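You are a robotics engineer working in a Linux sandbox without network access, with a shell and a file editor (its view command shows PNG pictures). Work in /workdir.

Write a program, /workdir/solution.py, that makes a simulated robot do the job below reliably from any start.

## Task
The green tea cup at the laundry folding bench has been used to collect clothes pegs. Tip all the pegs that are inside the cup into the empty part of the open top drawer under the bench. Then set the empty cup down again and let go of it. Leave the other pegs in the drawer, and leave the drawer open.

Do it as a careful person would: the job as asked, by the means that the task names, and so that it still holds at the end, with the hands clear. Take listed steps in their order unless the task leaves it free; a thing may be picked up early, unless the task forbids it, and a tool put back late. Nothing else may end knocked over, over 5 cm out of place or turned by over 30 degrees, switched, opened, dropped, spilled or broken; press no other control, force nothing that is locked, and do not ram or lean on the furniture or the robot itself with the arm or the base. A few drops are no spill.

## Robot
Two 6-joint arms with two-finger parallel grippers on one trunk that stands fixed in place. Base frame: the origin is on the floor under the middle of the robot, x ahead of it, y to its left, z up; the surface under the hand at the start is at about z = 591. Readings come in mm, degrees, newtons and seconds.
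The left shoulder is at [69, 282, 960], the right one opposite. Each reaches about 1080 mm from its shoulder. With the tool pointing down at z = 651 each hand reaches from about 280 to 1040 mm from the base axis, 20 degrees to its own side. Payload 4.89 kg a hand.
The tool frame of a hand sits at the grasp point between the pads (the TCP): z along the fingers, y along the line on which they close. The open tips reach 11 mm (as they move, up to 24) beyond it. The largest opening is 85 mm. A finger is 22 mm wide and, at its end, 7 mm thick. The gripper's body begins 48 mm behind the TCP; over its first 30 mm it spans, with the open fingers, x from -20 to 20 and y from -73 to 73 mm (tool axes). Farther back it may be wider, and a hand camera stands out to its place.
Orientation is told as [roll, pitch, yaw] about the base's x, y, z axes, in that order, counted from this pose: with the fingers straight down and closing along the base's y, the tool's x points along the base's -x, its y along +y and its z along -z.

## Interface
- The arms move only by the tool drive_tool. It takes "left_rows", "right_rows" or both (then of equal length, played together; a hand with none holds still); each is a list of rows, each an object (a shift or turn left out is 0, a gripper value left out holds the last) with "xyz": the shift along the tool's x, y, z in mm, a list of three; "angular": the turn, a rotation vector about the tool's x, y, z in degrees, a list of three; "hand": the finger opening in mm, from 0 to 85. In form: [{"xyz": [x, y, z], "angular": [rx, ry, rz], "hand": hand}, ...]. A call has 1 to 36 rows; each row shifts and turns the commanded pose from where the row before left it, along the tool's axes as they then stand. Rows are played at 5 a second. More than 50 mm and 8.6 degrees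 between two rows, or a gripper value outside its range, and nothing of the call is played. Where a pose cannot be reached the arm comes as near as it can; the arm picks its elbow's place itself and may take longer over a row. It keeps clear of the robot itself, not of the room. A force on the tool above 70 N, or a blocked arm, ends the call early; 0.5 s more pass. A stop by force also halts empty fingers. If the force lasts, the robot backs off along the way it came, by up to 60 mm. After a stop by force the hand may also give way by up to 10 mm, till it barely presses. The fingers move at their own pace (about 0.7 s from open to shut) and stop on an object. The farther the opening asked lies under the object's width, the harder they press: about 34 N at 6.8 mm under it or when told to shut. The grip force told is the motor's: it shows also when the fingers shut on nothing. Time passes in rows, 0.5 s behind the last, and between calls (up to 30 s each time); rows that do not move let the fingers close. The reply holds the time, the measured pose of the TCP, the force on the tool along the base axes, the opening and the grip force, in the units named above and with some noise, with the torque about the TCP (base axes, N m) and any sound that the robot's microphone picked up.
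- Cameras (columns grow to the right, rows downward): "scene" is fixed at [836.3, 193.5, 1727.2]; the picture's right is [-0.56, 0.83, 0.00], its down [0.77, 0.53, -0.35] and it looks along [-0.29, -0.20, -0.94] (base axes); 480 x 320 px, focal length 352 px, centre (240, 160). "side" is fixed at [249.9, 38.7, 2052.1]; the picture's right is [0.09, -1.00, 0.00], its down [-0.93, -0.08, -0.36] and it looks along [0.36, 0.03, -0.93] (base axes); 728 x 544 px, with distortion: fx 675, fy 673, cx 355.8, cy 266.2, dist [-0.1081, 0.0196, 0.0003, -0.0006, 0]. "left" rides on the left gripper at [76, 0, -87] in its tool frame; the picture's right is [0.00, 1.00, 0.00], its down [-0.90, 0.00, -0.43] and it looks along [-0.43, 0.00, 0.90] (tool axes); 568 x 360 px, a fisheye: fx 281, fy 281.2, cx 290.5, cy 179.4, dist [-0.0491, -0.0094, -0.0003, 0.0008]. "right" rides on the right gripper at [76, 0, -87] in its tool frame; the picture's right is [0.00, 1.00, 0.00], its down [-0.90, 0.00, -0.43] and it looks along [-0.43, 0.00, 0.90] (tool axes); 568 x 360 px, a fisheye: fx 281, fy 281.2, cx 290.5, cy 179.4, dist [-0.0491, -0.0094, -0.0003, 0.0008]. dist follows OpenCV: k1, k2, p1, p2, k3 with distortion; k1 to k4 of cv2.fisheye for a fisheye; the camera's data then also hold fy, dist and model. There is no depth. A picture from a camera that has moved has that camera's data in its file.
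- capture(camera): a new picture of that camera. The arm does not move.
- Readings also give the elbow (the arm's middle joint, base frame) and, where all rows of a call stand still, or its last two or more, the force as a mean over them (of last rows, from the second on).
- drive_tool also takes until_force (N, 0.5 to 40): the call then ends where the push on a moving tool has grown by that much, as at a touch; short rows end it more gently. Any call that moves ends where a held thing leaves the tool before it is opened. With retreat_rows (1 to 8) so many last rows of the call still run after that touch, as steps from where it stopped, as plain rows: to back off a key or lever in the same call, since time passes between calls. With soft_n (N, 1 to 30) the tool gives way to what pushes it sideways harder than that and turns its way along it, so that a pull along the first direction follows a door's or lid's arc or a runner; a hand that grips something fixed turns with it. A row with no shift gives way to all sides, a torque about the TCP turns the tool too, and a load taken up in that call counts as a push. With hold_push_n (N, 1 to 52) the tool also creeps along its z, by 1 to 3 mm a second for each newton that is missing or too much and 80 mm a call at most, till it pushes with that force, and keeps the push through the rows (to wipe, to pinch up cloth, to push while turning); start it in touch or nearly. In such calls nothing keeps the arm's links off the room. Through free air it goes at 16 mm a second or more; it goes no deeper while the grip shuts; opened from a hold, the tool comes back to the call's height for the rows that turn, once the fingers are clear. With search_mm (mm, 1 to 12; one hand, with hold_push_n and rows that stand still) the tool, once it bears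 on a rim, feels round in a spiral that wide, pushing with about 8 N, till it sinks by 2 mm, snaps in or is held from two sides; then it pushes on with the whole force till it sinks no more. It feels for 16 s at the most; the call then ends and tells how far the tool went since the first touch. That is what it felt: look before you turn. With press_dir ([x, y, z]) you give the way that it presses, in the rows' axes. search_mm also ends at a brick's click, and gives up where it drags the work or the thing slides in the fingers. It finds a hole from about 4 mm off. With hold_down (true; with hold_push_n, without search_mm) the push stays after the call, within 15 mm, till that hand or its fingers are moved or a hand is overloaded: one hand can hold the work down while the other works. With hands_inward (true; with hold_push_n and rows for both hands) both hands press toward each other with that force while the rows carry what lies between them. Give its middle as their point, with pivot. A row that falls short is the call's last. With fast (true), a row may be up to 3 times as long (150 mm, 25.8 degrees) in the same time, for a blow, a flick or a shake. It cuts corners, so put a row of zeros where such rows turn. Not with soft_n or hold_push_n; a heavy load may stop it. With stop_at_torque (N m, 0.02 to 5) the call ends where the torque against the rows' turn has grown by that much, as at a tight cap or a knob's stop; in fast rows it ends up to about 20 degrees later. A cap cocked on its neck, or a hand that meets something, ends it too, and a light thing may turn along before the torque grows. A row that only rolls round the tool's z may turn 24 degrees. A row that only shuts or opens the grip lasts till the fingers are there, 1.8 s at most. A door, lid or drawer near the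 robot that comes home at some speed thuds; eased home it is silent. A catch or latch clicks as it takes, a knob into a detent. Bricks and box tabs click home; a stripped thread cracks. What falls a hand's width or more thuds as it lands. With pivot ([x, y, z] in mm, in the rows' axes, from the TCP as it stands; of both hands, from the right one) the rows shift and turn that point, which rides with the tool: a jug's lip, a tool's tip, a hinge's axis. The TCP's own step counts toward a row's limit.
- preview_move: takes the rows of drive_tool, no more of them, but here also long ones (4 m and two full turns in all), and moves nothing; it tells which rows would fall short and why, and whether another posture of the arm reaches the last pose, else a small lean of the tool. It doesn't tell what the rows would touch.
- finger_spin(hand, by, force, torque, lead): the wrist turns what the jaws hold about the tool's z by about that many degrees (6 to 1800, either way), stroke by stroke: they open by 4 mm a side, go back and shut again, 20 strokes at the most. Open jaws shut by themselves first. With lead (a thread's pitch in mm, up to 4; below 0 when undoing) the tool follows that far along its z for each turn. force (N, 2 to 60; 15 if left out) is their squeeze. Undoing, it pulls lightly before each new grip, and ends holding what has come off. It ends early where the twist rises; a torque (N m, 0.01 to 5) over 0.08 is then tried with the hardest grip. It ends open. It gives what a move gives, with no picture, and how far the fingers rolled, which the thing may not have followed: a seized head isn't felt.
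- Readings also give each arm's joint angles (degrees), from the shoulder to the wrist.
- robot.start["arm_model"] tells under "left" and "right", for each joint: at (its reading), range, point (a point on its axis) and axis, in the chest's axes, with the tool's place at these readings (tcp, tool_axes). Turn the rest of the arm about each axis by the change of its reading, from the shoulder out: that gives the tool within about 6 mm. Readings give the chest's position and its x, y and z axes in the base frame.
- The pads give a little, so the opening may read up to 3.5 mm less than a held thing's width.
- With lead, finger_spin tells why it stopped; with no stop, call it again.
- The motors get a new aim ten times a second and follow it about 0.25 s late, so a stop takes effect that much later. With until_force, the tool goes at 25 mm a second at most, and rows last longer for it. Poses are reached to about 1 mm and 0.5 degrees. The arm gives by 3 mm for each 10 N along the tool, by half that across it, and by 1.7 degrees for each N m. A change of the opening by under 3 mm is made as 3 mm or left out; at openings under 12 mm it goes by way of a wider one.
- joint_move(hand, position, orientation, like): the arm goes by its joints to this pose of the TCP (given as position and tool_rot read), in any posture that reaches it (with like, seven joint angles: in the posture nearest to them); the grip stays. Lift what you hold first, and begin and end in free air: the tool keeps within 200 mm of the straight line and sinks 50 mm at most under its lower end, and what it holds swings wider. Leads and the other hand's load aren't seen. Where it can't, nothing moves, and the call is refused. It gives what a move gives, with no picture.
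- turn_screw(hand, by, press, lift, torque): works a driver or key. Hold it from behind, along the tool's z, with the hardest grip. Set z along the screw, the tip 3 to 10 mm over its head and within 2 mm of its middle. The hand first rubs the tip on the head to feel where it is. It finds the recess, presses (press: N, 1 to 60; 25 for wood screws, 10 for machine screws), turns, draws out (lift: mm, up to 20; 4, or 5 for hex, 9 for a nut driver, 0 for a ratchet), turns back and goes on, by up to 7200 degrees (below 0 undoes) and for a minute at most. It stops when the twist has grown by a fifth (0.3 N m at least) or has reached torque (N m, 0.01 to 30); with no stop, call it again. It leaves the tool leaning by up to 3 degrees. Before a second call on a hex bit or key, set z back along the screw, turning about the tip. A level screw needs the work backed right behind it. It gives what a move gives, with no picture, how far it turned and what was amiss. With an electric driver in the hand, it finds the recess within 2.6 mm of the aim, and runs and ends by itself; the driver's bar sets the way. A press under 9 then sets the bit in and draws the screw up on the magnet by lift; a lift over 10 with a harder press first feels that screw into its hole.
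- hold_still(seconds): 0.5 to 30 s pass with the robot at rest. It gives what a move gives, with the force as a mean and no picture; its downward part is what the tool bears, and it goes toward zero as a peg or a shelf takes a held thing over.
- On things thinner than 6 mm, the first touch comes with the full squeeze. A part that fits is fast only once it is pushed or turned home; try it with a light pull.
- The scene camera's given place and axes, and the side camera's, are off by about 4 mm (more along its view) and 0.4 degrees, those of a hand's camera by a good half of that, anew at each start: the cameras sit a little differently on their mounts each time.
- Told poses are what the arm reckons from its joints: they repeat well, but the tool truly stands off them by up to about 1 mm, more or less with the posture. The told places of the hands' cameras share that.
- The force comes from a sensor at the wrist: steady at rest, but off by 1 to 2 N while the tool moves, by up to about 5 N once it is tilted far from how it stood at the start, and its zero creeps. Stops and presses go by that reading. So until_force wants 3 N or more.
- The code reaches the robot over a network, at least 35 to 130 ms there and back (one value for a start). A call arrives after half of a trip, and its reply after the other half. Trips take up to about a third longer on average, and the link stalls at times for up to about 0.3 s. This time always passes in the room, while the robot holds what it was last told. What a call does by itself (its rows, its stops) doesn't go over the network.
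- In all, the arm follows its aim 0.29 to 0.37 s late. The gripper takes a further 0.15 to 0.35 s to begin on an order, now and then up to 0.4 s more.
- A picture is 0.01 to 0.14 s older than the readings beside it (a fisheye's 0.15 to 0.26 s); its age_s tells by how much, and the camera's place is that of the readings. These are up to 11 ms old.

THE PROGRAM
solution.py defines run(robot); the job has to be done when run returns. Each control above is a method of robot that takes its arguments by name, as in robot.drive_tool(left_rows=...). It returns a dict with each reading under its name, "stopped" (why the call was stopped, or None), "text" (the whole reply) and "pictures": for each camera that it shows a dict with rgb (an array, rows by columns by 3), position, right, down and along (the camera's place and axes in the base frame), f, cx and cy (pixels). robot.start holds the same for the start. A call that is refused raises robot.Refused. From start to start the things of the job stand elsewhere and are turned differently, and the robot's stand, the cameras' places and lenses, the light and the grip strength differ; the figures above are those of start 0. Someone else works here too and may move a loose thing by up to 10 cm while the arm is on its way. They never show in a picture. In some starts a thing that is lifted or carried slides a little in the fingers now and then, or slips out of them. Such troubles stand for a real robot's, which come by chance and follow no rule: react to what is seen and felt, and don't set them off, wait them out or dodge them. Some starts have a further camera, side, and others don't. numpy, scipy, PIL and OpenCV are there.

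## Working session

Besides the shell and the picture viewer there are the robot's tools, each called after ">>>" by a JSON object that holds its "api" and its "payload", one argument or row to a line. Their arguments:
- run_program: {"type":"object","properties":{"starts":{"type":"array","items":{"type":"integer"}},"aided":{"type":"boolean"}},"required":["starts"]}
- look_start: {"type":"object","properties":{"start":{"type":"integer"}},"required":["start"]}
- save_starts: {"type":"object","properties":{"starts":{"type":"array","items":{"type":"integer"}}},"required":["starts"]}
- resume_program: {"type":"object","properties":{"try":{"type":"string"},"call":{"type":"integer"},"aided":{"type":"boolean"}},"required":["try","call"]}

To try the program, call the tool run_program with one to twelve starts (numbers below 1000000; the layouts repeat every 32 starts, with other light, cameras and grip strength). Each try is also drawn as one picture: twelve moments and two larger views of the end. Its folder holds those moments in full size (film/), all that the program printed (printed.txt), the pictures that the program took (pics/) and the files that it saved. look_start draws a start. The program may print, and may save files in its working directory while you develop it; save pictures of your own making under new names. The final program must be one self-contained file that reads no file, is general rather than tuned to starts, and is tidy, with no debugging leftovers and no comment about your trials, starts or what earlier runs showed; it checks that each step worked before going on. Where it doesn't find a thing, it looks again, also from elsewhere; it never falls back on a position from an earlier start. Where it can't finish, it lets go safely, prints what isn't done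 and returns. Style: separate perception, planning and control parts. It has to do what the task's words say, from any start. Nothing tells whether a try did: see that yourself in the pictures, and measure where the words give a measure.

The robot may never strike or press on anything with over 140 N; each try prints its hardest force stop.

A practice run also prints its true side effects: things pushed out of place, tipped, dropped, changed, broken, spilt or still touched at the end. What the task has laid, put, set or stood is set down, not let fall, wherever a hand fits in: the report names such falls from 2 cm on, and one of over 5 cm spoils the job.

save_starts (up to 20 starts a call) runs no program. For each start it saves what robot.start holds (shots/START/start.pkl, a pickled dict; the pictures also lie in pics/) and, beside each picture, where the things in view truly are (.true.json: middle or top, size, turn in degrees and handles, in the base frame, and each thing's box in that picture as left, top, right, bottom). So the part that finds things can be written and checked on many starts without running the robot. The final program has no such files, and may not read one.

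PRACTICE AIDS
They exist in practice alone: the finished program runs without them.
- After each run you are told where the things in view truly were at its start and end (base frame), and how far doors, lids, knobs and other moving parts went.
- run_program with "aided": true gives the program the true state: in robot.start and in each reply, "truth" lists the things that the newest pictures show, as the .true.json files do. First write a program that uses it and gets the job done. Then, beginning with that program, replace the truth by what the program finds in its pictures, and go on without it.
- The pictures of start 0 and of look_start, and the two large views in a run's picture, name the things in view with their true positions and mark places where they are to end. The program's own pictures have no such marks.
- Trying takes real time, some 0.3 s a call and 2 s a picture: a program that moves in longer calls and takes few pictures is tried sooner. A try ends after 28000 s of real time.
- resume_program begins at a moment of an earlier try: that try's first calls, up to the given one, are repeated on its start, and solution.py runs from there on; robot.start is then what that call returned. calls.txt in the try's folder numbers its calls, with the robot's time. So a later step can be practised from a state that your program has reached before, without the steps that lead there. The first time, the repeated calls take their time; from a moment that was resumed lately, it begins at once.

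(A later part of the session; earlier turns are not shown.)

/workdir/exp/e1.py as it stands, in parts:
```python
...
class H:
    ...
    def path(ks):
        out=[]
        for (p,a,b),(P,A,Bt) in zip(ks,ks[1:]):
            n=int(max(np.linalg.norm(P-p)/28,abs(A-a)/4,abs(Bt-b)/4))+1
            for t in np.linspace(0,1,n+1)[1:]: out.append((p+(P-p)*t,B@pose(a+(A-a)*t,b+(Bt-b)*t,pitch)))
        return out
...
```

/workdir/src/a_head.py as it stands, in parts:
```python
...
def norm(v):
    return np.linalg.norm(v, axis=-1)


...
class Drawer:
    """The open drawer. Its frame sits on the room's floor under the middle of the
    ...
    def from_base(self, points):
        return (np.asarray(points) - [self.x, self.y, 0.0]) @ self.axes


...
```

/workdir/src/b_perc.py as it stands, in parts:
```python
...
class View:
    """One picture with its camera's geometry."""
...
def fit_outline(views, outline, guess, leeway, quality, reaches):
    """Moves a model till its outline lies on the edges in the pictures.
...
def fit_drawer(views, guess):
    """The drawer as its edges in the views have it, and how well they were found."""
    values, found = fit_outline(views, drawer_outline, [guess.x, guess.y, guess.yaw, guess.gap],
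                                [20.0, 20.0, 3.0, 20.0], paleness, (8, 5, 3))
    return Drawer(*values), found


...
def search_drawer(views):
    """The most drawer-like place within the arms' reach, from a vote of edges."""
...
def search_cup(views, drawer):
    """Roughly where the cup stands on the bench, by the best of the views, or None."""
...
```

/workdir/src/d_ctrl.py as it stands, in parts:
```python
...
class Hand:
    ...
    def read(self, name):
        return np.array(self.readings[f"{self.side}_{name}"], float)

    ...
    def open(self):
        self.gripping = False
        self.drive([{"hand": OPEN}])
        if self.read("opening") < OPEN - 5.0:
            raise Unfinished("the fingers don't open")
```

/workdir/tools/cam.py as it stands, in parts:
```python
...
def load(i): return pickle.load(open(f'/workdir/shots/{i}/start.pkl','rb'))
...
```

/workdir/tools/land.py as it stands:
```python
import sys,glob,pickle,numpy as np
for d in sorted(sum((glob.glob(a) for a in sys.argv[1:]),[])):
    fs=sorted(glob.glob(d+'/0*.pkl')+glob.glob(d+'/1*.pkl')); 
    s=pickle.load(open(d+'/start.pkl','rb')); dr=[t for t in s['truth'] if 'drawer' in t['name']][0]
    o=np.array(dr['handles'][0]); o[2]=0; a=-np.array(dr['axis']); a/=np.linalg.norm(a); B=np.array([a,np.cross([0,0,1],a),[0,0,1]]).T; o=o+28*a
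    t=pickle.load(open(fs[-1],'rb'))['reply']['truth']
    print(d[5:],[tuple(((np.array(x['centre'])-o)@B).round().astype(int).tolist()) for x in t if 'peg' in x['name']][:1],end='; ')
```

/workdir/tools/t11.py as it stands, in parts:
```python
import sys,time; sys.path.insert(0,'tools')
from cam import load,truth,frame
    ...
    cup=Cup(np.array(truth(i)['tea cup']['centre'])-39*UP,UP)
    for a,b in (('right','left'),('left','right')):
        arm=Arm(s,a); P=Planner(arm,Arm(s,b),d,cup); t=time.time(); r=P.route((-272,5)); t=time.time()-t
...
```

>>> {"api": "run_program", "payload": {
  "starts": [100,101,102,103,104,105,106,107,108,109,110,111],
  "aided": true
}}

```text
start 100: the program ran to its end; ended at 73 s after 29 calls; force stops 0; side effects: none; picture: runs/012_start100/film.png
truly, at the start (base frame, mm): tea cup middle [990.0, -55.0, 911.0], turned -4.0 degrees; laundry chest top drawer middle [535.0, -45.0, 644.0], slid to 300.0 (shut 0.0, open 420.0); clothes peg middle [993.0, -63.0, 907.0], turned 27.0 degrees; clothes peg middle [988.0, -65.0, 907.0], turned 25.0 degrees; hand towel middle [729.0, 233.0, 853.0], its own corners [[705.0, 490.0, 854.0], [483.0, 287.0, 853.0], [751.0, -14.0, 854.0], [974.0, 190.0, 854.0]], 100% lying open
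truly, at the end (base frame, mm): tea cup middle [991.0, -56.0, 911.0], turned 12.0 degrees; laundry chest top drawer middle [535.0, -45.0, 644.0], slid to 300.0 (shut 0.0, open 420.0); clothes peg middle [639.0, -184.0, 597.0], turned -37.0 degrees; clothes peg middle [639.0, -183.0, 593.0], turned -37.0 degrees; hand towel middle [729.0, 233.0, 853.0], its own corners [[705.0, 490.0, 854.0], [483.0, 287.0, 853.0], [751.0, -14.0, 854.0], [974.0, 190.0, 854.0]], 100% lying open; clothes peg jaw middle [640.0, -184.0, 606.0], turned to 5.7 degrees (shut 0.0, open 17.0); clothes peg jaw middle [639.0, -184.0, 602.0], turned to 5.9 degrees (shut 0.0, open 17.0)
truly, parts that move: laundry chest top drawer slides from 0 (shut) to 420 (open) mm: 300 at the start, 300 to 300 on the way, 300 at the end; clothes peg jaw turns from 0 (shut) to 17 (open) degrees: 5.7 at the start, 5.7 to 5.7 on the way, 5.7 at the end; clothes peg jaw turns from 0 (shut) to 17 (open) degrees: 5.6 at the start, 5.6 to 5.6 on the way, 5.6 at the end; iron heat dial turns from 0 (shut) to 270 (open) degrees: 0 at the start, 0 to 0 on the way, 0 at the end; clothes peg jaw turns from 0 (shut) to 17 (open) degrees: 5.7 at the start, 5.7 to 5.7 on the way, 5.7 at the end; clothes peg jaw turns from 0 (shut) to 17 (open) degrees: 5.7 at the start, 5.7 to 5.7 on the way, 5.7 at the end; clothes peg jaw turns from 0 (shut) to 17 (open) degrees: 5.6 at the start, 5.6 to 5.6 on the way, 5.6 at the end; clothes peg jaw turns from 0 (shut) to 17 (open) degrees: 5.9 at the start, 5.9 to 5.9 on the way, 5.9 at the end
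Done: the pegs lie in the drawer and the empty cup stands on the bench.
grip 30/53 27/53 24/55 empty 27/53 empty 27/52 72.7

start 101: the program ran to its end; ended at 74 s after 29 calls; force stops 0; side effects: none; picture: runs/012_start101/film.png
truly, at the start (base frame, mm): tea cup middle [921.0, -58.0, 911.0], turned -167.0 degrees; laundry chest top drawer middle [535.0, 25.0, 644.0], slid to 300.0 (shut 0.0, open 420.0); clothes peg middle [921.0, -48.0, 908.0], turned -125.0 degrees; clothes peg middle [924.0, -44.0, 908.0], turned -125.0 degrees; hand towel middle [729.0, 303.0, 853.0], its own corners [[705.0, 561.0, 854.0], [483.0, 358.0, 853.0], [751.0, 57.0, 854.0], [974.0, 261.0, 854.0]], 100% lying open
truly, at the end (base frame, mm): tea cup middle [922.0, -58.0, 911.0], turned -170.0 degrees; laundry chest top drawer middle [535.0, 25.0, 644.0], slid to 300.0 (shut 0.0, open 420.0); clothes peg middle [625.0, -70.0, 596.0], turned -162.0 degrees; clothes peg middle [629.0, -69.0, 596.0], turned -160.0 degrees; hand towel middle [729.0, 303.0, 853.0], its own corners [[705.0, 561.0, 854.0], [483.0, 358.0, 853.0], [751.0, 57.0, 854.0], [974.0, 261.0, 854.0]], 100% lying open
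truly, parts that move: laundry chest top drawer slides from 0 (shut) to 420 (open) mm: 300 at the start, 300 to 300 on the way, 300 at the end; clothes peg jaw turns from 0 (shut) to 17 (open) degrees: 5.6 at the start, 5.6 to 5.6 on the way, 5.6 at the end; clothes peg jaw turns from 0 (shut) to 17 (open) degrees: 5.7 at the start, 5.7 to 5.7 on the way, 5.7 at the end; clothes peg jaw turns from 0 (shut) to 17 (open) degrees: 5.6 at the start, 5.6 to 5.6 on the way, 5.6 at the end; clothes peg jaw turns from 0 (shut) to 17 (open) degrees: 5.7 at the start, 5.7 to 5.7 on the way, 5.7 at the end; clothes peg jaw turns from 0 (shut) to 17 (open) degrees: 5.6 at the start, 5.6 to 5.6 on the way, 5.6 at the end; clothes peg jaw turns from 0 (shut) to 17 (open) degrees: 5.7 at the start, 5.7 to 5.7 on the way, 5.7 at the end; clothes peg jaw turns from 0 (shut) to 17 (open) degrees: 5.7 at the start, 5.7 to 5.7 on the way, 5.7 at the end
Done: the pegs lie in the drawer and the empty cup stands on the bench.
grip 22/48 25/46 30/43 empty 33/41 empty 36/41 73.9

start 102: the program ran to its end; ended at 71 s after 28 calls; force stops 0; side effects: none; picture: runs/012_start102/film.png
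truly, at the start (base frame, mm): tea cup middle [704.0, -650.0, 911.0], turned -27.0 degrees; laundry chest top drawer middle [396.0, -310.0, 644.0], slid to 300.0 (shut 0.0, open 420.0); clothes peg middle [704.0, -658.0, 907.0], turned 7.0 degrees; clothes peg middle [700.0, -659.0, 907.0], turned 6.0 degrees; clothes peg jaw middle [709.0, -658.0, 908.0], turned to 5.7 degrees (shut 0.0, open 17.0); clothes peg jaw middle [713.0, -658.0, 907.0], turned to 5.6 degrees (shut 0.0, open 17.0)
truly, at the end (base frame, mm): tea cup middle [706.0, -654.0, 911.0], turned -32.0 degrees; laundry chest top drawer middle [396.0, -310.0, 644.0], slid to 300.0 (shut 0.0, open 420.0); clothes peg middle [372.0, -414.0, 596.0], turned 15.0 degrees; clothes peg middle [367.0, -416.0, 596.0], turned 13.0 degrees
truly, parts that move: laundry chest top drawer slides from 0 (shut) to 420 (open) mm: 300 at the start, 300 to 300 on the way, 300 at the end; clothes peg jaw turns from 0 (shut) to 17 (open) degrees: 5.7 at the start, 5.7 to 5.7 on the way, 5.7 at the end; clothes peg jaw turns from 0 (shut) to 17 (open) degrees: 5.6 at the start, 5.6 to 5.6 on the way, 5.6 at the end; iron heat dial turns from 0 (shut) to 270 (open) degrees: 0 at the start, 0 to 0 on the way, 0 at the end; clothes peg jaw turns from 0 (shut) to 17 (open) degrees: 5.6 at the start, 5.6 to 5.6 on the way, 5.6 at the end; clothes peg jaw turns from 0 (shut) to 17 (open) degrees: 5.7 at the start, 5.7 to 5.7 on the way, 5.7 at the end; clothes peg jaw turns from 0 (shut) to 17 (open) degrees: 5.6 at the start, 5.6 to 5.6 on the way, 5.6 at the end; clothes peg jaw turns from 0 (shut) to 17 (open) degrees: 5.7 at the start, 5.7 to 5.7 on the way, 5.7 at the end
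Done: the pegs lie in the drawer and the empty cup stands on the bench.
grip 29/49 29/50 31/49 empty 34/47 empty 37/46 71.2

start 103: the program ran to its end; ended at 75 s after 29 calls; force stops 0; side effects: none; picture: runs/012_start103/film.png
truly, at the start (base frame, mm): tea cup middle [897.0, -137.0, 911.0], turned -94.0 degrees; laundry chest top drawer middle [535.0, -45.0, 644.0], slid to 300.0 (shut 0.0, open 420.0); clothes peg middle [888.0, -134.0, 908.0], turned -52.0 degrees; clothes peg middle [884.0, -129.0, 908.0], turned -52.0 degrees; hand towel middle [729.0, 233.0, 853.0], its own corners [[705.0, 490.0, 854.0], [483.0, 287.0, 853.0], [751.0, -14.0, 854.0], [974.0, 190.0, 854.0]], 100% lying open; clothes peg jaw middle [890.0, -137.0, 908.0], turned to 5.7 degrees (shut 0.0, open 17.0); clothes peg jaw middle [893.0, -141.0, 908.0], turned to 5.6 degrees (shut 0.0, open 17.0)
truly, at the end (base frame, mm): tea cup middle [898.0, -139.0, 911.0], turned -94.0 degrees; laundry chest top drawer middle [535.0, -45.0, 644.0], slid to 300.0 (shut 0.0, open 420.0); clothes peg middle [648.0, -205.0, 596.0], turned -48.0 degrees; clothes peg middle [648.0, -204.0, 593.0], turned -48.0 degrees; hand towel middle [729.0, 233.0, 853.0], its own corners [[705.0, 490.0, 854.0], [483.0, 287.0, 853.0], [751.0, -14.0, 854.0], [974.0, 190.0, 854.0]], 100% lying open; clothes peg jaw middle [649.0, -205.0, 605.0], turned to 5.5 degrees (shut 0.0, open 17.0)
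truly, parts that move: laundry chest top drawer slides from 0 (shut) to 420 (open) mm: 300 at the start, 300 to 300 on the way, 300 at the end; clothes peg jaw turns from 0 (shut) to 17 (open) degrees: 5.7 at the start, 5.7 to 5.7 on the way, 5.7 at the end; clothes peg jaw turns from 0 (shut) to 17 (open) degrees: 5.6 at the start, 5.6 to 5.6 on the way, 5.6 at the end; clothes peg jaw turns from 0 (shut) to 17 (open) degrees: 5.6 at the start, 5.6 to 5.6 on the way, 5.6 at the end; clothes peg jaw turns from 0 (shut) to 17 (open) degrees: 5.7 at the start, 5.7 to 5.7 on the way, 5.7 at the end; clothes peg jaw turns from 0 (shut) to 17 (open) degrees: 5.6 at the start, 5.6 to 5.6 on the way, 5.6 at the end; clothes peg jaw turns from 0 (shut) to 17 (open) degrees: 5.7 at the start, 5.7 to 5.7 on the way, 5.7 at the end; clothes peg jaw turns from 0 (shut) to 17 (open) degrees: 5.7 at the start, 5.7 to 5.7 on the way, 5.7 at the end
Done: the pegs lie in the drawer and the empty cup stands on the bench.
grip 24/49 22/51 24/51 empty 22/51 empty 24/49 75.2

start 104: the program ran to its end; ended at 76 s after 30 calls; force stops 0; side effects: none; picture: runs/012_start104/film.png
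truly, at the start (base frame, mm): tea cup middle [914.0, -29.0, 911.0], turned -35.0 degrees; laundry chest top drawer middle [535.0, 25.0, 644.0], slid to 300.0 (shut 0.0, open 420.0); hand towel middle [729.0, 303.0, 853.0], its own corners [[705.0, 561.0, 854.0], [483.0, 358.0, 853.0], [751.0, 57.0, 854.0], [974.0, 261.0, 854.0]], 100% lying open
truly, at the end (base frame, mm): tea cup middle [918.0, -31.0, 911.0], turned -35.0 degrees; laundry chest top drawer middle [535.0, 25.0, 644.0], slid to 300.0 (shut 0.0, open 420.0); hand towel middle [729.0, 303.0, 853.0], its own corners [[705.0, 561.0, 854.0], [483.0, 358.0, 853.0], [751.0, 57.0, 854.0], [974.0, 261.0, 854.0]], 100% lying open; clothes peg jaw middle [641.0, -111.0, 605.0], turned to 5.4 degrees (shut 0.0, open 17.0)
truly, parts that move: laundry chest top drawer slides from 0 (shut) to 420 (open) mm: 300 at the start, 300 to 300 on the way, 300 at the end; clothes peg jaw turns from 0 (shut) to 17 (open) degrees: 5.8 at the start, 5.8 to 5.8 on the way, 5.8 at the end; clothes peg jaw turns from 0 (shut) to 17 (open) degrees: 5.7 at the start, 5.7 to 5.7 on the way, 5.7 at the end; clothes peg jaw turns from 0 (shut) to 17 (open) degrees: 5.7 at the start, 5.7 to 5.7 on the way, 5.7 at the end; clothes peg jaw turns from 0 (shut) to 17 (open) degrees: 5.6 at the start, 5.6 to 5.6 on the way, 5.6 at the end; clothes peg jaw turns from 0 (shut) to 17 (open) degrees: 5.7 at the start, 5.7 to 5.7 on the way, 5.7 at the end; clothes peg jaw turns from 0 (shut) to 17 (open) degrees: 5.6 at the start, 5.6 to 5.6 on the way, 5.6 at the end; clothes peg jaw turns from 0 (shut) to 17 (open) degrees: 5.7 at the start, 5.7 to 5.7 on the way, 5.7 at the end
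Done: the pegs lie in the drawer and the empty cup stands on the bench.
grip 23/49 22/50 23/51 empty 23/50 empty 22/49 75.7

start 105: the program ran to its end; ended at 76 s after 30 calls; force stops 0; side effects: none; picture: runs/012_start105/film.png
truly, at the start (base frame, mm): tea cup middle [1024.0, -27.0, 911.0], turned 68.0 degrees; laundry chest top drawer middle [605.0, 25.0, 644.0], slid to 300.0 (shut 0.0, open 420.0); clothes peg middle [1035.0, -24.0, 908.0], turned 145.0 degrees; hand towel middle [800.0, 303.0, 853.0], its own corners [[776.0, 561.0, 854.0], [553.0, 358.0, 853.0], [822.0, 57.0, 854.0], [1044.0, 261.0, 854.0]], 100% lying open
truly, at the end (base frame, mm): tea cup middle [1023.0, -28.0, 911.0], turned 68.0 degrees; laundry chest top drawer middle [605.0, 25.0, 644.0], slid to 300.0 (shut 0.0, open 420.0); clothes peg middle [736.0, -80.0, 596.0], turned 99.0 degrees; clothes peg middle [737.0, -85.0, 596.0], turned 102.0 degrees; hand towel middle [800.0, 303.0, 853.0], its own corners [[776.0, 561.0, 854.0], [553.0, 358.0, 853.0], [822.0, 57.0, 854.0], [1044.0, 261.0, 854.0]], 100% lying open
truly, parts that move: laundry chest top drawer slides from 0 (shut) to 420 (open) mm: 300 at the start, 300 to 300 on the way, 300 at the end; clothes peg jaw turns from 0 (shut) to 17 (open) degrees: 5.6 at the start, 5.6 to 5.6 on the way, 5.6 at the end; clothes peg jaw turns from 0 (shut) to 17 (open) degrees: 5.7 at the start, 5.7 to 5.7 on the way, 5.7 at the end; clothes peg jaw turns from 0 (shut) to 17 (open) degrees: 5.7 at the start, 5.7 to 5.7 on the way, 5.7 at the end; clothes peg jaw turns from 0 (shut) to 17 (open) degrees: 5.6 at the start, 5.6 to 5.6 on the way, 5.6 at the end; clothes peg jaw turns from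 0 (shut) to 17 (open) degrees: 5.7 at the start, 5.7 to 5.7 on the way, 5.7 at the end; clothes peg jaw turns from 0 (shut) to 17 (open) degrees: 5.6 at the start, 5.6 to 5.6 on the way, 5.6 at the end; clothes peg jaw turns from 0 (shut) to 17 (open) degrees: 5.7 at the start, 5.7 to 5.7 on the way, 5.7 at the end
Done: the pegs lie in the drawer and the empty cup stands on the bench.
grip 29/49 29/48 26/49 empty 26/48 empty 29/49 75.8

start 106: the program ran to its end; ended at 78 s after 30 calls; force stops 0; side effects: none; picture: runs/012_start106/film.png
truly, at the start (base frame, mm): tea cup middle [895.0, -62.0, 911.0], turned 42.0 degrees; laundry chest top drawer middle [535.0, 25.0, 644.0], slid to 300.0 (shut 0.0, open 420.0); clothes peg middle [898.0, -66.0, 908.0], turned 55.0 degrees; clothes peg middle [895.0, -71.0, 908.0], turned 55.0 degrees; hand towel middle [729.0, 303.0, 853.0], its own corners [[705.0, 561.0, 854.0], [483.0, 358.0, 853.0], [751.0, 57.0, 854.0], [974.0, 261.0, 854.0]], 100% lying open
truly, at the end (base frame, mm): tea cup middle [896.0, -63.0, 911.0], turned 44.0 degrees; laundry chest top drawer middle [535.0, 25.0, 644.0], slid to 300.0 (shut 0.0, open 420.0); clothes peg middle [594.0, -71.0, 596.0], turned 77.0 degrees; clothes peg middle [593.0, -76.0, 596.0], turned 73.0 degrees; hand towel middle [729.0, 303.0, 853.0], its own corners [[705.0, 561.0, 854.0], [483.0, 358.0, 853.0], [751.0, 57.0, 854.0], [974.0, 261.0, 854.0]], 100% lying open
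truly, parts that move: laundry chest top drawer slides from 0 (shut) to 420 (open) mm: 300 at the start, 300 to 300 on the way, 300 at the end; clothes peg jaw turns from 0 (shut) to 17 (open) degrees: 5.6 at the start, 5.5 to 5.6 on the way, 5.5 at the end; clothes peg jaw turns from 0 (shut) to 17 (open) degrees: 5.7 at the start, 5.7 to 5.7 on the way, 5.7 at the end; clothes peg jaw turns from 0 (shut) to 17 (open) degrees: 5.6 at the start, 5.6 to 5.6 on the way, 5.6 at the end; clothes peg jaw turns from 0 (shut) to 17 (open) degrees: 5.7 at the start, 5.7 to 5.7 on the way, 5.7 at the end; clothes peg jaw turns from 0 (shut) to 17 (open) degrees: 5.6 at the start, 5.6 to 5.6 on the way, 5.6 at the end; clothes peg jaw turns from 0 (shut) to 17 (open) degrees: 5.7 at the start, 5.7 to 5.7 on the way, 5.7 at the end; clothes peg jaw turns from 0 (shut) to 17 (open) degrees: 5.6 at the start, 5.6 to 5.6 on the way, 5.6 at the end
Done: the pegs lie in the drawer and the empty cup stands on the bench.
grip 23/51 22/51 23/53 empty 22/51 empty 22/51 77.7

start 107: the program ran to its end; ended at 71 s after 29 calls; force stops 0; side effects: none; picture: runs/012_start107/film.png
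truly, at the start (base frame, mm): tea cup middle [955.0, -11.0, 911.0], turned 93.0 degrees; laundry chest top drawer middle [535.0, 25.0, 644.0], slid to 300.0 (shut 0.0, open 420.0); clothes peg middle [962.0, -16.0, 908.0], turned 111.0 degrees; hand towel middle [729.0, 303.0, 853.0], its own corners [[705.0, 561.0, 854.0], [483.0, 358.0, 853.0], [751.0, 57.0, 854.0], [974.0, 261.0, 854.0]], 100% lying open
truly, at the end (base frame, mm): tea cup middle [957.0, -13.0, 911.0], turned 80.0 degrees; laundry chest top drawer middle [535.0, 25.0, 644.0], slid to 300.0 (shut 0.0, open 420.0); clothes peg middle [627.0, -66.0, 597.0], turned 46.0 degrees; hand towel middle [729.0, 303.0, 853.0], its own corners [[705.0, 561.0, 854.0], [483.0, 358.0, 853.0], [751.0, 57.0, 854.0], [974.0, 261.0, 854.0]], 100% lying open
truly, parts that move: laundry chest top drawer slides from 0 (shut) to 420 (open) mm: 300 at the start, 300 to 300 on the way, 300 at the end; clothes peg jaw turns from 0 (shut) to 17 (open) degrees: 5.7 at the start, 5.7 to 5.7 on the way, 5.7 at the end; clothes peg jaw turns from 0 (shut) to 17 (open) degrees: 5.7 at the start, 5.6 to 5.7 on the way, 5.6 at the end; clothes peg jaw turns from 0 (shut) to 17 (open) degrees: 5.8 at the start, 5.8 to 5.8 on the way, 5.8 at the end; clothes peg jaw turns from 0 (shut) to 17 (open) degrees: 5.7 at the start, 5.7 to 5.7 on the way, 5.7 at the end; clothes peg jaw turns from 0 (shut) to 17 (open) degrees: 5.7 at the start, 5.7 to 5.7 on the way, 5.7 at the end; clothes peg jaw turns from 0 (shut) to 17 (open) degrees: 5.6 at the start, 5.6 to 5.6 on the way, 5.6 at the end; clothes peg jaw turns from 0 (shut) to 17 (open) degrees: 5.7 at the start, 5.7 to 5.7 on the way, 5.7 at the end
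Done: the pegs lie in the drawer and the empty cup stands on the bench.
grip 26/49 26/50 30/55 empty 34/49 empty 35/48 71.3

start 108: the program ran to its end; ended at 75 s after 30 calls; force stops 0; side effects: none; picture: runs/012_start108/film.png
truly, at the start (base frame, mm): tea cup middle [923.0, -102.0, 911.0], turned -25.0 degrees; laundry chest top drawer middle [570.0, -10.0, 644.0], slid to 300.0 (shut 0.0, open 420.0); clothes peg middle [915.0, -107.0, 908.0], turned 2.0 degrees; hand towel middle [764.0, 268.0, 853.0], its own corners [[740.0, 526.0, 854.0], [518.0, 322.0, 853.0], [787.0, 22.0, 854.0], [1009.0, 225.0, 854.0]], 100% lying open
truly, at the end (base frame, mm): tea cup middle [924.0, -101.0, 911.0], turned -25.0 degrees; laundry chest top drawer middle [570.0, -10.0, 644.0], slid to 300.0 (shut 0.0, open 420.0); hand towel middle [764.0, 268.0, 853.0], its own corners [[740.0, 526.0, 854.0], [518.0, 322.0, 853.0], [787.0, 22.0, 854.0], [1009.0, 225.0, 854.0]], 100% lying open; clothes peg jaw middle [675.0, -125.0, 605.0], turned to 5.5 degrees (shut 0.0, open 17.0)
truly, parts that move: laundry chest top drawer slides from 0 (shut) to 420 (open) mm: 300 at the start, 300 to 300 on the way, 300 at the end; clothes peg jaw turns from 0 (shut) to 17 (open) degrees: 5.7 at the start, 5.7 to 5.7 on the way, 5.7 at the end; clothes peg jaw turns from 0 (shut) to 17 (open) degrees: 5.6 at the start, 5.6 to 5.6 on the way, 5.6 at the end; clothes peg jaw turns from 0 (shut) to 17 (open) degrees: 5.7 at the start, 5.7 to 5.7 on the way, 5.7 at the end; clothes peg jaw turns from 0 (shut) to 17 (open) degrees: 5.7 at the start, 5.7 to 5.7 on the way, 5.7 at the end; clothes peg jaw turns from 0 (shut) to 17 (open) degrees: 5.6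 at the start, 5.6 to 5.6 on the way, 5.6 at the end; clothes peg jaw turns from 0 (shut) to 17 (open) degrees: 5.7 at the start, 5.7 to 5.7 on the way, 5.7 at the end; clothes peg jaw turns from 0 (shut) to 17 (open) degrees: 5.6 at the start, 5.6 to 5.6 on the way, 5.6 at the end
Done: the pegs lie in the drawer and the empty cup stands on the bench.
grip 23/50 24/49 23/52 empty 23/49 empty 23/50 74.5

start 109: the program ran to its end; ended at 120 s after 59 calls; force stops 0; side effects: none; picture: runs/012_start109/film.png
truly, at the start (base frame, mm): tea cup middle [1008.0, -47.0, 911.0], turned 10.0 degrees; laundry chest top drawer middle [570.0, -10.0, 644.0], slid to 300.0 (shut 0.0, open 420.0); clothes peg middle [1013.0, -53.0, 907.0], turned 41.0 degrees; clothes peg middle [1009.0, -56.0, 907.0], turned 39.0 degrees; hand towel middle [764.0, 268.0, 853.0], its own corners [[740.0, 526.0, 854.0], [518.0, 322.0, 853.0], [787.0, 22.0, 854.0], [1009.0, 225.0, 854.0]], 100% lying open
truly, at the end (base frame, mm): tea cup middle [1007.0, -48.0, 911.0], turned 18.0 degrees; laundry chest top drawer middle [570.0, -10.0, 644.0], slid to 300.0 (shut 0.0, open 420.0); clothes peg middle [645.0, -89.0, 596.0], turned 32.0 degrees; clothes peg middle [641.0, -92.0, 596.0], turned 28.0 degrees; hand towel middle [764.0, 268.0, 853.0], its own corners [[740.0, 526.0, 854.0], [518.0, 322.0, 853.0], [787.0, 22.0, 854.0], [1009.0, 225.0, 854.0]], 100% lying open
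truly, parts that move: laundry chest top drawer slides from 0 (shut) to 420 (open) mm: 300 at the start, 300 to 300 on the way, 300 at the end; clothes peg jaw turns from 0 (shut) to 17 (open) degrees: 5.7 at the start, 5.7 to 5.7 on the way, 5.7 at the end; clothes peg jaw turns from 0 (shut) to 17 (open) degrees: 5.6 at the start, 5.6 to 5.6 on the way, 5.6 at the end; iron heat dial turns from 0 (shut) to 270 (open) degrees: 0 at the start, 0 to 0 on the way, 0 at the end; clothes peg jaw turns from 0 (shut) to 17 (open) degrees: 5.7 at the start, 5.7 to 5.7 on the way, 5.7 at the end; clothes peg jaw turns from 0 (shut) to 17 (open) degrees: 5.6 at the start, 5.6 to 5.6 on the way, 5.6 at the end; clothes peg jaw turns from 0 (shut) to 17 (open) degrees: 5.7 at the start, 5.7 to 5.7 on the way, 5.7 at the end; clothes peg jaw turns from 0 (shut) to 17 (open) degrees: 5.6 at the start, 5.6 to 5.6 on the way, 5.6 at the end
Done: the pegs lie in the drawer and the empty cup stands on the bench.
grip 30/76 REGRIP grip 17/63 REGRIP grip 29/51 29/46 27/47 empty 28/46 empty 29/45 119.5

start 110: the program ran to its end; ended at 76 s after 30 calls; force stops 0; side effects: none; picture: runs/012_start110/film.png
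truly, at the start (base frame, mm): tea cup middle [1030.0, -25.0, 911.0], turned 164.0 degrees; laundry chest top drawer middle [570.0, -10.0, 644.0], slid to 300.0 (shut 0.0, open 420.0); clothes peg middle [1037.0, -14.0, 908.0], turned -150.0 degrees; clothes peg middle [1041.0, -12.0, 908.0], turned -150.0 degrees; hand towel middle [764.0, 268.0, 853.0], its own corners [[740.0, 526.0, 854.0], [518.0, 322.0, 853.0], [787.0, 22.0, 854.0], [1009.0, 225.0, 854.0]], 100% lying open
truly, at the end (base frame, mm): tea cup middle [1030.0, -26.0, 911.0], turned 174.0 degrees; laundry chest top drawer middle [570.0, -10.0, 644.0], slid to 300.0 (shut 0.0, open 420.0); clothes peg middle [671.0, -72.0, 596.0], turned 54.0 degrees; clothes peg middle [671.0, -72.0, 593.0], turned 54.0 degrees; hand towel middle [764.0, 268.0, 853.0], its own corners [[740.0, 526.0, 854.0], [518.0, 322.0, 853.0], [787.0, 22.0, 854.0], [1009.0, 225.0, 854.0]], 100% lying open; clothes peg jaw middle [672.0, -71.0, 605.0], turned to 5.5 degrees (shut 0.0, open 17.0)
truly, parts that move: laundry chest top drawer slides from 0 (shut) to 420 (open) mm: 300 at the start, 300 to 300 on the way, 300 at the end; clothes peg jaw turns from 0 (shut) to 17 (open) degrees: 5.6 at the start, 5.6 to 5.6 on the way, 5.6 at the end; clothes peg jaw turns from 0 (shut) to 17 (open) degrees: 5.7 at the start, 5.7 to 5.7 on the way, 5.7 at the end; iron heat dial turns from 0 (shut) to 270 (open) degrees: 0 at the start, 0 to 0 on the way, 0 at the end; clothes peg jaw turns from 0 (shut) to 17 (open) degrees: 5.6 at the start, 5.6 to 5.6 on the way, 5.6 at the end; clothes peg jaw turns from 0 (shut) to 17 (open) degrees: 5.6 at the start, 5.6 to 5.6 on the way, 5.6 at the end; clothes peg jaw turns from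 0 (shut) to 17 (open) degrees: 5.7 at the start, 5.7 to 5.7 on the way, 5.7 at the end; clothes peg jaw turns from 0 (shut) to 17 (open) degrees: 5.7 at the start, 5.7 to 5.7 on the way, 5.7 at the end
Done: the pegs lie in the drawer and the empty cup stands on the bench.
grip 27/51 27/55 27/53 empty 28/51 empty 31/47 75.7

start 111: the program ran to its end; ended at 72 s after 29 calls; force stops 0; side effects: none; picture: runs/012_start111/film.png
truly, at the start (base frame, mm): tea cup middle [981.0, -27.0, 911.0], turned -135.0 degrees; laundry chest top drawer middle [570.0, -10.0, 644.0], slid to 300.0 (shut 0.0, open 420.0); hand towel middle [764.0, 268.0, 853.0], its own corners [[740.0, 526.0, 854.0], [518.0, 322.0, 853.0], [787.0, 22.0, 854.0], [1009.0, 225.0, 854.0]], 100% lying open
truly, at the end (base frame, mm): tea cup middle [984.0, -28.0, 911.0], turned -133.0 degrees; laundry chest top drawer middle [570.0, -10.0, 644.0], slid to 300.0 (shut 0.0, open 420.0); clothes peg middle [622.0, -154.0, 596.0], turned 164.0 degrees; clothes peg middle [627.0, -156.0, 596.0], turned 160.0 degrees; hand towel middle [764.0, 268.0, 853.0], its own corners [[740.0, 526.0, 854.0], [518.0, 322.0, 853.0], [787.0, 22.0, 854.0], [1009.0, 225.0, 854.0]], 100% lying open
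truly, parts that move: laundry chest top drawer slides from 0 (shut) to 420 (open) mm: 300 at the start, 300 to 300 on the way, 300 at the end; clothes peg jaw turns from 0 (shut) to 17 (open) degrees: 5.7 at the start, 5.7 to 5.7 on the way, 5.7 at the end; clothes peg jaw turns from 0 (shut) to 17 (open) degrees: 5.7 at the start, 5.7 to 5.7 on the way, 5.7 at the end; clothes peg jaw turns from 0 (shut) to 17 (open) degrees: 5.6 at the start, 5.6 to 5.6 on the way, 5.6 at the end; clothes peg jaw turns from 0 (shut) to 17 (open) degrees: 5.7 at the start, 5.7 to 5.7 on the way, 5.7 at the end; clothes peg jaw turns from 0 (shut) to 17 (open) degrees: 5.6 at the start, 5.6 to 5.6 on the way, 5.6 at the end; clothes peg jaw turns from 0 (shut) to 17 (open) degrees: 5.7 at the start, 5.7 to 5.7 on the way, 5.7 at the end; clothes peg jaw turns from 0 (shut) to 17 (open) degrees: 5.6 at the start, 5.6 to 5.6 on the way, 5.6 at the end
Done: the pegs lie in the drawer and the empty cup stands on the bench.
grip 22/48 21/48 22/49 empty 22/48 empty 22/48 72.1
```

```bash
cd /workdir && cut -c1-170 runs/012_start109/log.txt | sed -n 1,75p; python3 tools/land.py 'runs/012_*'
```

```text
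fit_drawer 451 -132 45.5 275 [0.5 0.6 0.3 0.5]
search_cup [1018.   -45.9  865. ]
  [1] drive_tool t=10.5 36 right [674.6, -139.6, 1050.2] F [-0.1, 0.0, -0.1] open 85.3 0.0  
  [2] drive_tool t=11.4 1 right [674.6, -139.6, 1050.2] F [0.0, 0.3, 0.1] open 85.3 0.1  
  [3] capture right [([1008.0, -47.0, 911.0], 0)]
fit_drawer 450 -129 45.2 273 [0.5 0.6 0.4 0.4 0.7]
empty_stretch [-272.    6.]
route pitch 28.0 grip [1018.   -45.9  915.   -12.    28. ] carry 3 tip [605.8 -60.9 977.3 -44.8  90. ] 7 clear 23
  [4] drive_tool t=18.6 23 right [918.3, -24.1, 995.3] F [-0.5, 0.9, 0.0] open 85.3 0.1  
  [5] capture right [([1008.0, -47.0, 911.0], 0)]
search_cup [1012.5  -49.9  865. ]
fit_cup [1006.6  -49.4  872. ] [80.]
route pitch 28.0 grip [1006.6  -49.4  922.   -18.    28. ] carry 3 tip [605.8 -60.9 977.3 -44.8  90. ] 7 clear 23
  [6] drive_tool t=22.3 7 right [948.1, -30.7, 985.3] F [-0.8, 1.2, 0.0] open 85.3 0.1  
  [7] capture right [([1008.0, -47.0, 911.0], 0)]
fit_cup [1006.8  -49.1  871.8] [82. 88.]
  [8] drive_tool t=25.1 10 right [1006.5, -48.1, 921.7] F [-0.5, 0.9, 0.4] open 85.3 0.0  
  [9] capture right [([1008.0, -47.0, 911.0], 0)]
fit_cup [1006.9  -48.5  871.1] [90.]
reach_round_cup True
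  [10] drive_tool t=27.3 1 right [1006.1, -48.0, 922.0] F [-0.4, 1.8, 1.0] open 64.8 41.8  
  [11] drive_tool t=29.8 6 right [1006.8, -48.6, 956.8] F [0.1, 1.1, -1.8] open 64.4 41.5  
  [12] capture right [([1008.0, -50.0, 923.0], 1)]
measure_hold pitch 30.3 height 75.7 ahead 1.8
sits_well False
  [13] drive_tool t=31.3 3 right [1004.9, -47.0, 957.3] F [0.4, 1.6, -1.6] open 64.4 42.3  
  [14] drive_tool t=33.2 11 right [1005.4, -45.7, 945.2] F [0.3, 1.2, 1.1] open 64.4 41.1 stopped in row 7 (right hand): the force on the tool changed by as much as was a
  [15] hold_still t=34.2 0 right [1005.6, -45.8, 945.3] F [1.0, 1.4, 0.5] open 64.4 41.0  
  [16] drive_tool t=35.6 1 right [1005.6, -45.8, 945.3] F [0.2, 1.4, -0.1] open 85.3 0.0  
  [17] drive_tool t=38.5 11 right [910.7, -15.3, 1027.9] F [0.4, 1.1, 0.1] open 85.3 0.1  
  [18] capture right [([1005.0, -47.0, 911.0], 0)]
search_cup [1008.   -49.9  865. ]
fit_cup [1005.5  -50.3  868.8] [85.]
route pitch 28.0 grip [1005.5  -50.3  918.8  -18.    28. ] carry 3 tip [605.8 -60.9 977.3 -44.8  90. ] 7 clear 23
  [19] drive_tool t=41.9 6 right [908.5, -18.8, 997.6] F [0.1, 1.6, 0.7] open 85.3 0.1  
  [20] capture right [([1005.0, -47.0, 911.0], 0)]
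search_cup [1008.6  -49.9  865. ]
fit_cup [1006.3  -49.8  868.8] [73.]
route pitch 28.0 grip [1006.3  -49.8  918.8  -18.    28. ] carry 3 tip [605.8 -60.9 977.3 -44.8  90. ] 7 clear 23
  [21] drive_tool t=45.5 7 right [947.7, -30.2, 982.0] F [-0.5, 1.7, 0.6] open 85.3 0.0  
  [22] capture right [([1005.0, -47.0, 911.0], 0)]
fit_cup [1004.1  -49.1  870.8] [78. 85.]
  [23] drive_tool t=48.2 10 right [1003.9, -49.6, 920.8] F [-0.7, 2.6, 0.6] open 85.3 0.0  
  [24] capture right [([1005.0, -47.0, 911.0], 0)]
fit_cup [1003.3  -48.5  871.2] [95.]
reach_round_cup True
  [25] drive_tool t=50.6 1 right [1003.6, -49.2, 921.1] F [-0.5, 1.5, 0.8] open 62.6 41.3  
  [26] drive_tool t=52.5 6 right [1003.7, -49.4, 955.4] F [-0.1, 1.8, -1.8] open 63.7 41.8  
  [27] capture right [([999.0, -49.0, 932.0], 10)]
measure_hold pitch 17.3 height 63.5 ahead -1.0
sits_well False
  [28] drive_tool t=54.1 4 right [1011.5, -48.3, 953.8] F [-0.2, 1.6, -1.6] open 63.7 42.0  
  [29] drive_tool t=56.5 14 right [1010.7, -48.2, 936.3] F [0.1, 1.7, 0.7] open 63.7 42.0 stopped in row 9 (right hand): the force on the tool changed by as much as was a
  [30] hold_still t=57.5 0 right [1010.6, -48.2, 936.4] F [-0.1, 1.7, 1.2] open 63.7 42.3  
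  [31] drive_tool t=58.8 1 right [1010.6, -48.2, 936.3] F [-0.2, 1.8, 0.1] open 85.3 0.1  
  [32] drive_tool t=61.7 11 right [909.3, -14.3, 1004.0] F [0.3, 1.6, 0.2] open 85.3 0.1  
  [33] capture right [([1005.0, -47.0, 911.0], 0)]
search_cup [1009.9  -51.   865. ]
fit_cup [1008.   -50.7  868.3] [72.]
route pitch 28.0 grip [1008.   -50.7  918.3  -18.    28. ] carry 3 tip [605.8 -60.9 977.3 -44.8  90. ] 7 clear 23
  [34] drive_tool t=65.1 6 right [911.3, -19.7, 997.4] F [0.0, 1.4, 0.0] open 85.0 0.1  
  [35] capture right [([1005.0, -47.0, 911.0], 0)]
search_cup [1009.3  -50.5  865. ]
fit_cup [1007.1  -50.1  868.6] [75.]
route pitch 28.0 grip [1007.1  -50.1  918.6  -18.    28. ] carry 3 tip [605.8 -60.9 977.3 -44.8  90. ] 7 clear 23
  [36] drive_tool t=68.7 7 right [948.4, -31.4, 981.8] F [0.3, 1.8, -0.2] open 85.0 0.0  
  [37] capture right [([1005.0, -47.0, 911.0], 0)]
fit_cup [1004.7  -49.6  870.9] [75. 85.]
  [38] drive_tool t=71.5 10 right [1005.1, -50.0, 921.0] F [-0.5, 2.0, 0.6] open 85.0 0.0  
  [39] capture right [([1005.0, -47.0, 911.0], 0)]
fit_cup [1004.2  -48.9  871.4] [98.]
reach_round_cup True
  [40] drive_tool t=73.7 1 right [1004.9, -49.7, 921.5] F [-0.1, 1.8, 0.8] open 62.6 41.5  
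  [41] drive_tool t=75.6 6 right [1005.1, -49.8, 955.6] F [-0.8, 1.6, -1.8] open 62.6 42.0  
  [42] capture right [([1006.0, -50.0, 945.0], 1)]
012_start100 [(145, -172, 597)]; 012_start101 [(166, -131, 596)]; 012_start102 [(146, -104, 596)]; 012_start103 [(137, -193, 596)]; 012_start104 [(149, -171, 605)]; 012_start105 [(188, -167, 596)]; 012_start106 [(144, -110, 596)]; 012_start107 [(171, -129, 597)]; 012_start108 [(162, -155, 593)]; 012_start109 [(167, -109, 596)]; 012_start110 [(198, -115, 596)]; 012_start111 [(105, -139, 596)]; 
```

```bash
cd /workdir && cat > tools/t22.py <<'E'
import sys,time,glob,pickle; sys.path.insert(0,'tools')
exec(open('src/a_head.py').read()+open('src/b_perc.py').read())
np.set_printoptions(precision=2,suppress=True,linewidth=200)
rng=np.random.default_rng(0); good=[];bad=[];errs=[];cups=[];lk=[];lkbad=[]
for f in sorted(glob.glob(sys.argv[1])):
    s=pickle.load(open(f,'rb')); dr=[t for t in s['truth'] if 'drawer' in t['name']][0]
    o=np.array(dr['handles'][0]); a=-np.array(dr['axis']); a/=np.linalg.norm(a); o=o+28*a
    V=[View(p) for c,p in s['pictures'].items() if c!='side']
    d,fd=fit_drawer(V,search_drawer(V)); good.append(fd.max()); errs.append([*(d.from_base(o)[:2]),d.yaw-np.degrees(np.arctan2(a[1],a[0])),d.gap-274])
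    c=search_cup(V,d); cups.append(-1 if c is None else norm(c.foot[:2]-[t for t in s['truth'] if 'cup' in t['name']][0]['centre'][:2]))
    r=pickle.load(open(sorted(glob.glob(f[:-9]+'0*.pkl'))[0],'rb')); v=View(r['reply']['pictures'][r['cam']])
    d2,f2=fit_drawer(V+[v],d); lk.append(f2[-1])
    for k in range(4):
        w=Drawer(d.x+rng.normal()*120,d.y+rng.normal()*120,d.yaw+rng.choice([-90,90,45,20,-30]),d.gap); fb=fit_drawer(V+[v],w)[1]; bad.append(fb[:-1].max()); lkbad.append(fb[-1])
print(list(s['pictures']),len(good))
print('good',np.sort(good)[:8]); print('bad',np.sort(bad)[-8:]); print('err',np.abs(errs).max(0)); print('cup',np.sort(cups)[:4],np.sort(cups)[-4:]); print('lookout',np.sort(lk)[:8],'bad',np.sort(lkbad)[-8:])
E
export OMP_NUM_THREADS=1; (python3 tools/t22.py 'runs/01[01]_*/start.pkl' > /tmp/a.txt 2>&1 & python3 tools/t22.py 'runs/0[01][249]_*/start.pkl' > /tmp/b.txt 2>&1; wait); cat /tmp/a.txt /tmp/b.txt; grep -h -A0 "^fit_drawer" runs/01[012]*/log.txt | awk 'NF>=10' | sed 's/.*\[//' | awk '{print $NF}' | sort | head -5
```

```text
['scene', 'right', 'left', 'side'] 16
good [0.58 0.62 0.62 0.64 0.64 0.7  0.74 0.74]
bad [0.23 0.23 0.25 0.27 0.27 0.29 0.33 0.57]
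err [12.67  5.53  0.56  7.43]
cup [0.76 1.68 2.8  2.84] [10.31 13.77 17.07 18.98]
lookout [0.34 0.44 0.47 0.59 0.6  0.6  0.61 0.61] bad [0.17 0.17 0.18 0.21 0.24 0.25 0.26 0.28]
['scene', 'right', 'left', 'side'] 30
good [0.48 0.55 0.55 0.58 0.62 0.62 0.64 0.65]
bad [0.27 0.27 0.3  0.3  0.35 0.35 0.38 0.4 ]
err [19.16  6.46  0.59 17.87]
cup [1.88 1.88 2.12 2.42] [12.44 13.32 14.54 25.13]
lookout [0.34 0.35 0.38 0.39 0.46 0.49 0.54 0.55] bad [0.17 0.17 0.24 0.25 0.26 0.27 0.29 0.29]
0.3]
0.3]
0.3]
0.4]
0.4]
```

```bash
cd /workdir && cat > tools/t23.py <<'E'
import sys,time,glob,pickle,os; sys.path.insert(0,'tools')
exec(open('src/a_head.py').read()+open('src/b_perc.py').read())
np.set_printoptions(precision=1,suppress=True,linewidth=200)
cache=pickle.load(open('/tmp/dr.pkl','rb')) if os.path.exists('/tmp/dr.pkl') else {}
res={}
def fit(views,g,reaches):
    v,f=fit_outline(views,drawer_outline,[g.x,g.y,g.yaw,g.gap],[20.,20.,3.,20.],paleness,reaches); return Drawer(*v),f
for f in sorted(glob.glob('runs/0*/start.pkl')):
    s=pickle.load(open(f,'rb'))
    if 'truth' not in s: continue
    dr=[t for t in s['truth'] if 'drawer' in t['name']][0]
    o=np.array(dr['handles'][0]); a=-np.array(dr['axis']); a/=np.linalg.norm(a); o=o+28*a
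    fs=sorted(glob.glob(f[:-9]+'0*.pkl'))
    if not fs or f[5:8] in('003','005','006','007','008'): continue
    r=pickle.load(open(fs[0],'rb')); v=View(r['reply']['pictures'][r['cam']])
    for side in (0,1):
        V=[View(p) for c,p in s['pictures'].items() if side or c!='side']
        if (f,side) not in cache: cache[f,side]=astuple(search_drawer(V))
        d,fd=fit_drawer(V,Drawer(*cache[f,side]))
        def err(d): 
            e=d.from_base(o); return [e[0],e[1],d.yaw-np.degrees(np.arctan2(a[1],a[0])),e[0]+274-d.gap]
        res.setdefault((side,'start'),[]).append(err(d)+[fd.max()*100])
        for name,vs,re in (('all 8',V+[v],(8,5,3)),('all 16',V+[v],(16,10,6,3)),('only 16',[v],(16,10,6,3)),('twice 16',V+[v,v,v],(16,10,6,3)),('all 24',V+[v],(24,14,8,5,3))):
            d2,f2=fit(vs,d,re); res.setdefault((side,name),[]).append(err(d2)+[f2[-1]*100])
pickle.dump(cache,open('/tmp/dr.pkl','wb'))
for k,e in res.items():
    e=np.array(e); print(k,len(e),'mean',e.mean(0),'sd',e.std(0),'max',np.abs(e[:,:4]).max(0),'minfound',np.sort(e[:,4])[:3])
E
export OMP_NUM_THREADS=1; python3 tools/t23.py
```

```text
(0, 'start') 46 mean [-4.1 -1.  -0.  -2.2 71.3] sd [4.1 2.6 0.3 2.5 8.9] max [19.2  6.5  0.6  6.7] minfound [47.9 54.5 55. ]
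(0, 'all 8') 46 mean [-4.2 -1.   0.1 -2.4 61.6] sd [ 3.9  1.8  0.2  1.8 13.1] max [19.4  5.1  0.5  6.7] minfound [34.3 34.3 35. ]
(0, 'all 16') 46 mean [-4.2 -1.   0.1 -2.4 61.4] sd [ 3.9  1.7  0.2  1.8 13.5] max [19.4  5.   0.6  6.6] minfound [34.3 35.  35. ]
(0, 'only 16') 46 mean [-3.4 -1.5  0.  -1.9 69.1] sd [3.9 2.1 0.2 2.  9. ] max [19.5  8.   0.5  7.6] minfound [53.6 54.3 55. ]
(0, 'twice 16') 46 mean [-3.1 -1.2  0.  -2.  68. ] sd [3.4 2.1 0.2 2.1 9. ] max [19.5  7.8  0.5  7.3] minfound [45.7 50.7 53.6]
(0, 'all 24') 46 mean [-4.1 -1.   0.1 -2.4 61.7] sd [ 4.   1.7  0.2  1.8 13.7] max [19.4  5.   0.5  6.6] minfound [32.9 33.6 35. ]
(1, 'start') 46 mean [-4.2 -1.1 -0.  -2.6 73.2] sd [3.3 2.7 0.3 2.3 9.2] max [18.7  8.3  0.8  7. ] minfound [46.  57.9 57.9]
(1, 'all 8') 46 mean [-3.7 -0.9  0.1 -2.5 60.8] sd [ 3.2  2.   0.2  1.9 14.3] max [19.3  6.7  0.6  7. ] minfound [32.9 33.6 34.3]
(1, 'all 16') 46 mean [-3.8 -0.8  0.1 -2.4 61.4] sd [ 3.2  2.1  0.2  1.9 14. ] max [19.3  6.7  0.6  7. ] minfound [33.6 33.6 33.6]
(1, 'only 16') 46 mean [-3.4 -1.5  0.  -1.9 69.3] sd [3.9 2.1 0.2 2.  8.8] max [19.5  8.1  0.5  7.6] minfound [53.6 53.6 55. ]
(1, 'twice 16') 46 mean [-3.7 -1.5  0.  -2.  68.2] sd [3.9 2.  0.2 2.  9.2] max [19.3  7.7  0.6  6.9] minfound [52.9 53.6 53.6]
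(1, 'all 24') 46 mean [-3.6 -0.9  0.1 -2.5 61. ] sd [ 3.2  2.   0.2  1.9 14.2] max [19.2  6.6  0.6  7. ] minfound [33.6 33.6 33.6]
```

```bash
cd /workdir && sed -i "s/for a,b in (('right','left'),('left','right')):/for a,b in ((('left','right'),) if os.environ.get('L') else (('right','left'),('left','right'))):/; s/^import sys,time;/import sys,time,os;/" tools/t11.py && L=1 OMP_NUM_THREADS=1 python3 tools/t11.py $(seq 0 31) | grep -v NONE
```

```text
(no output)
```

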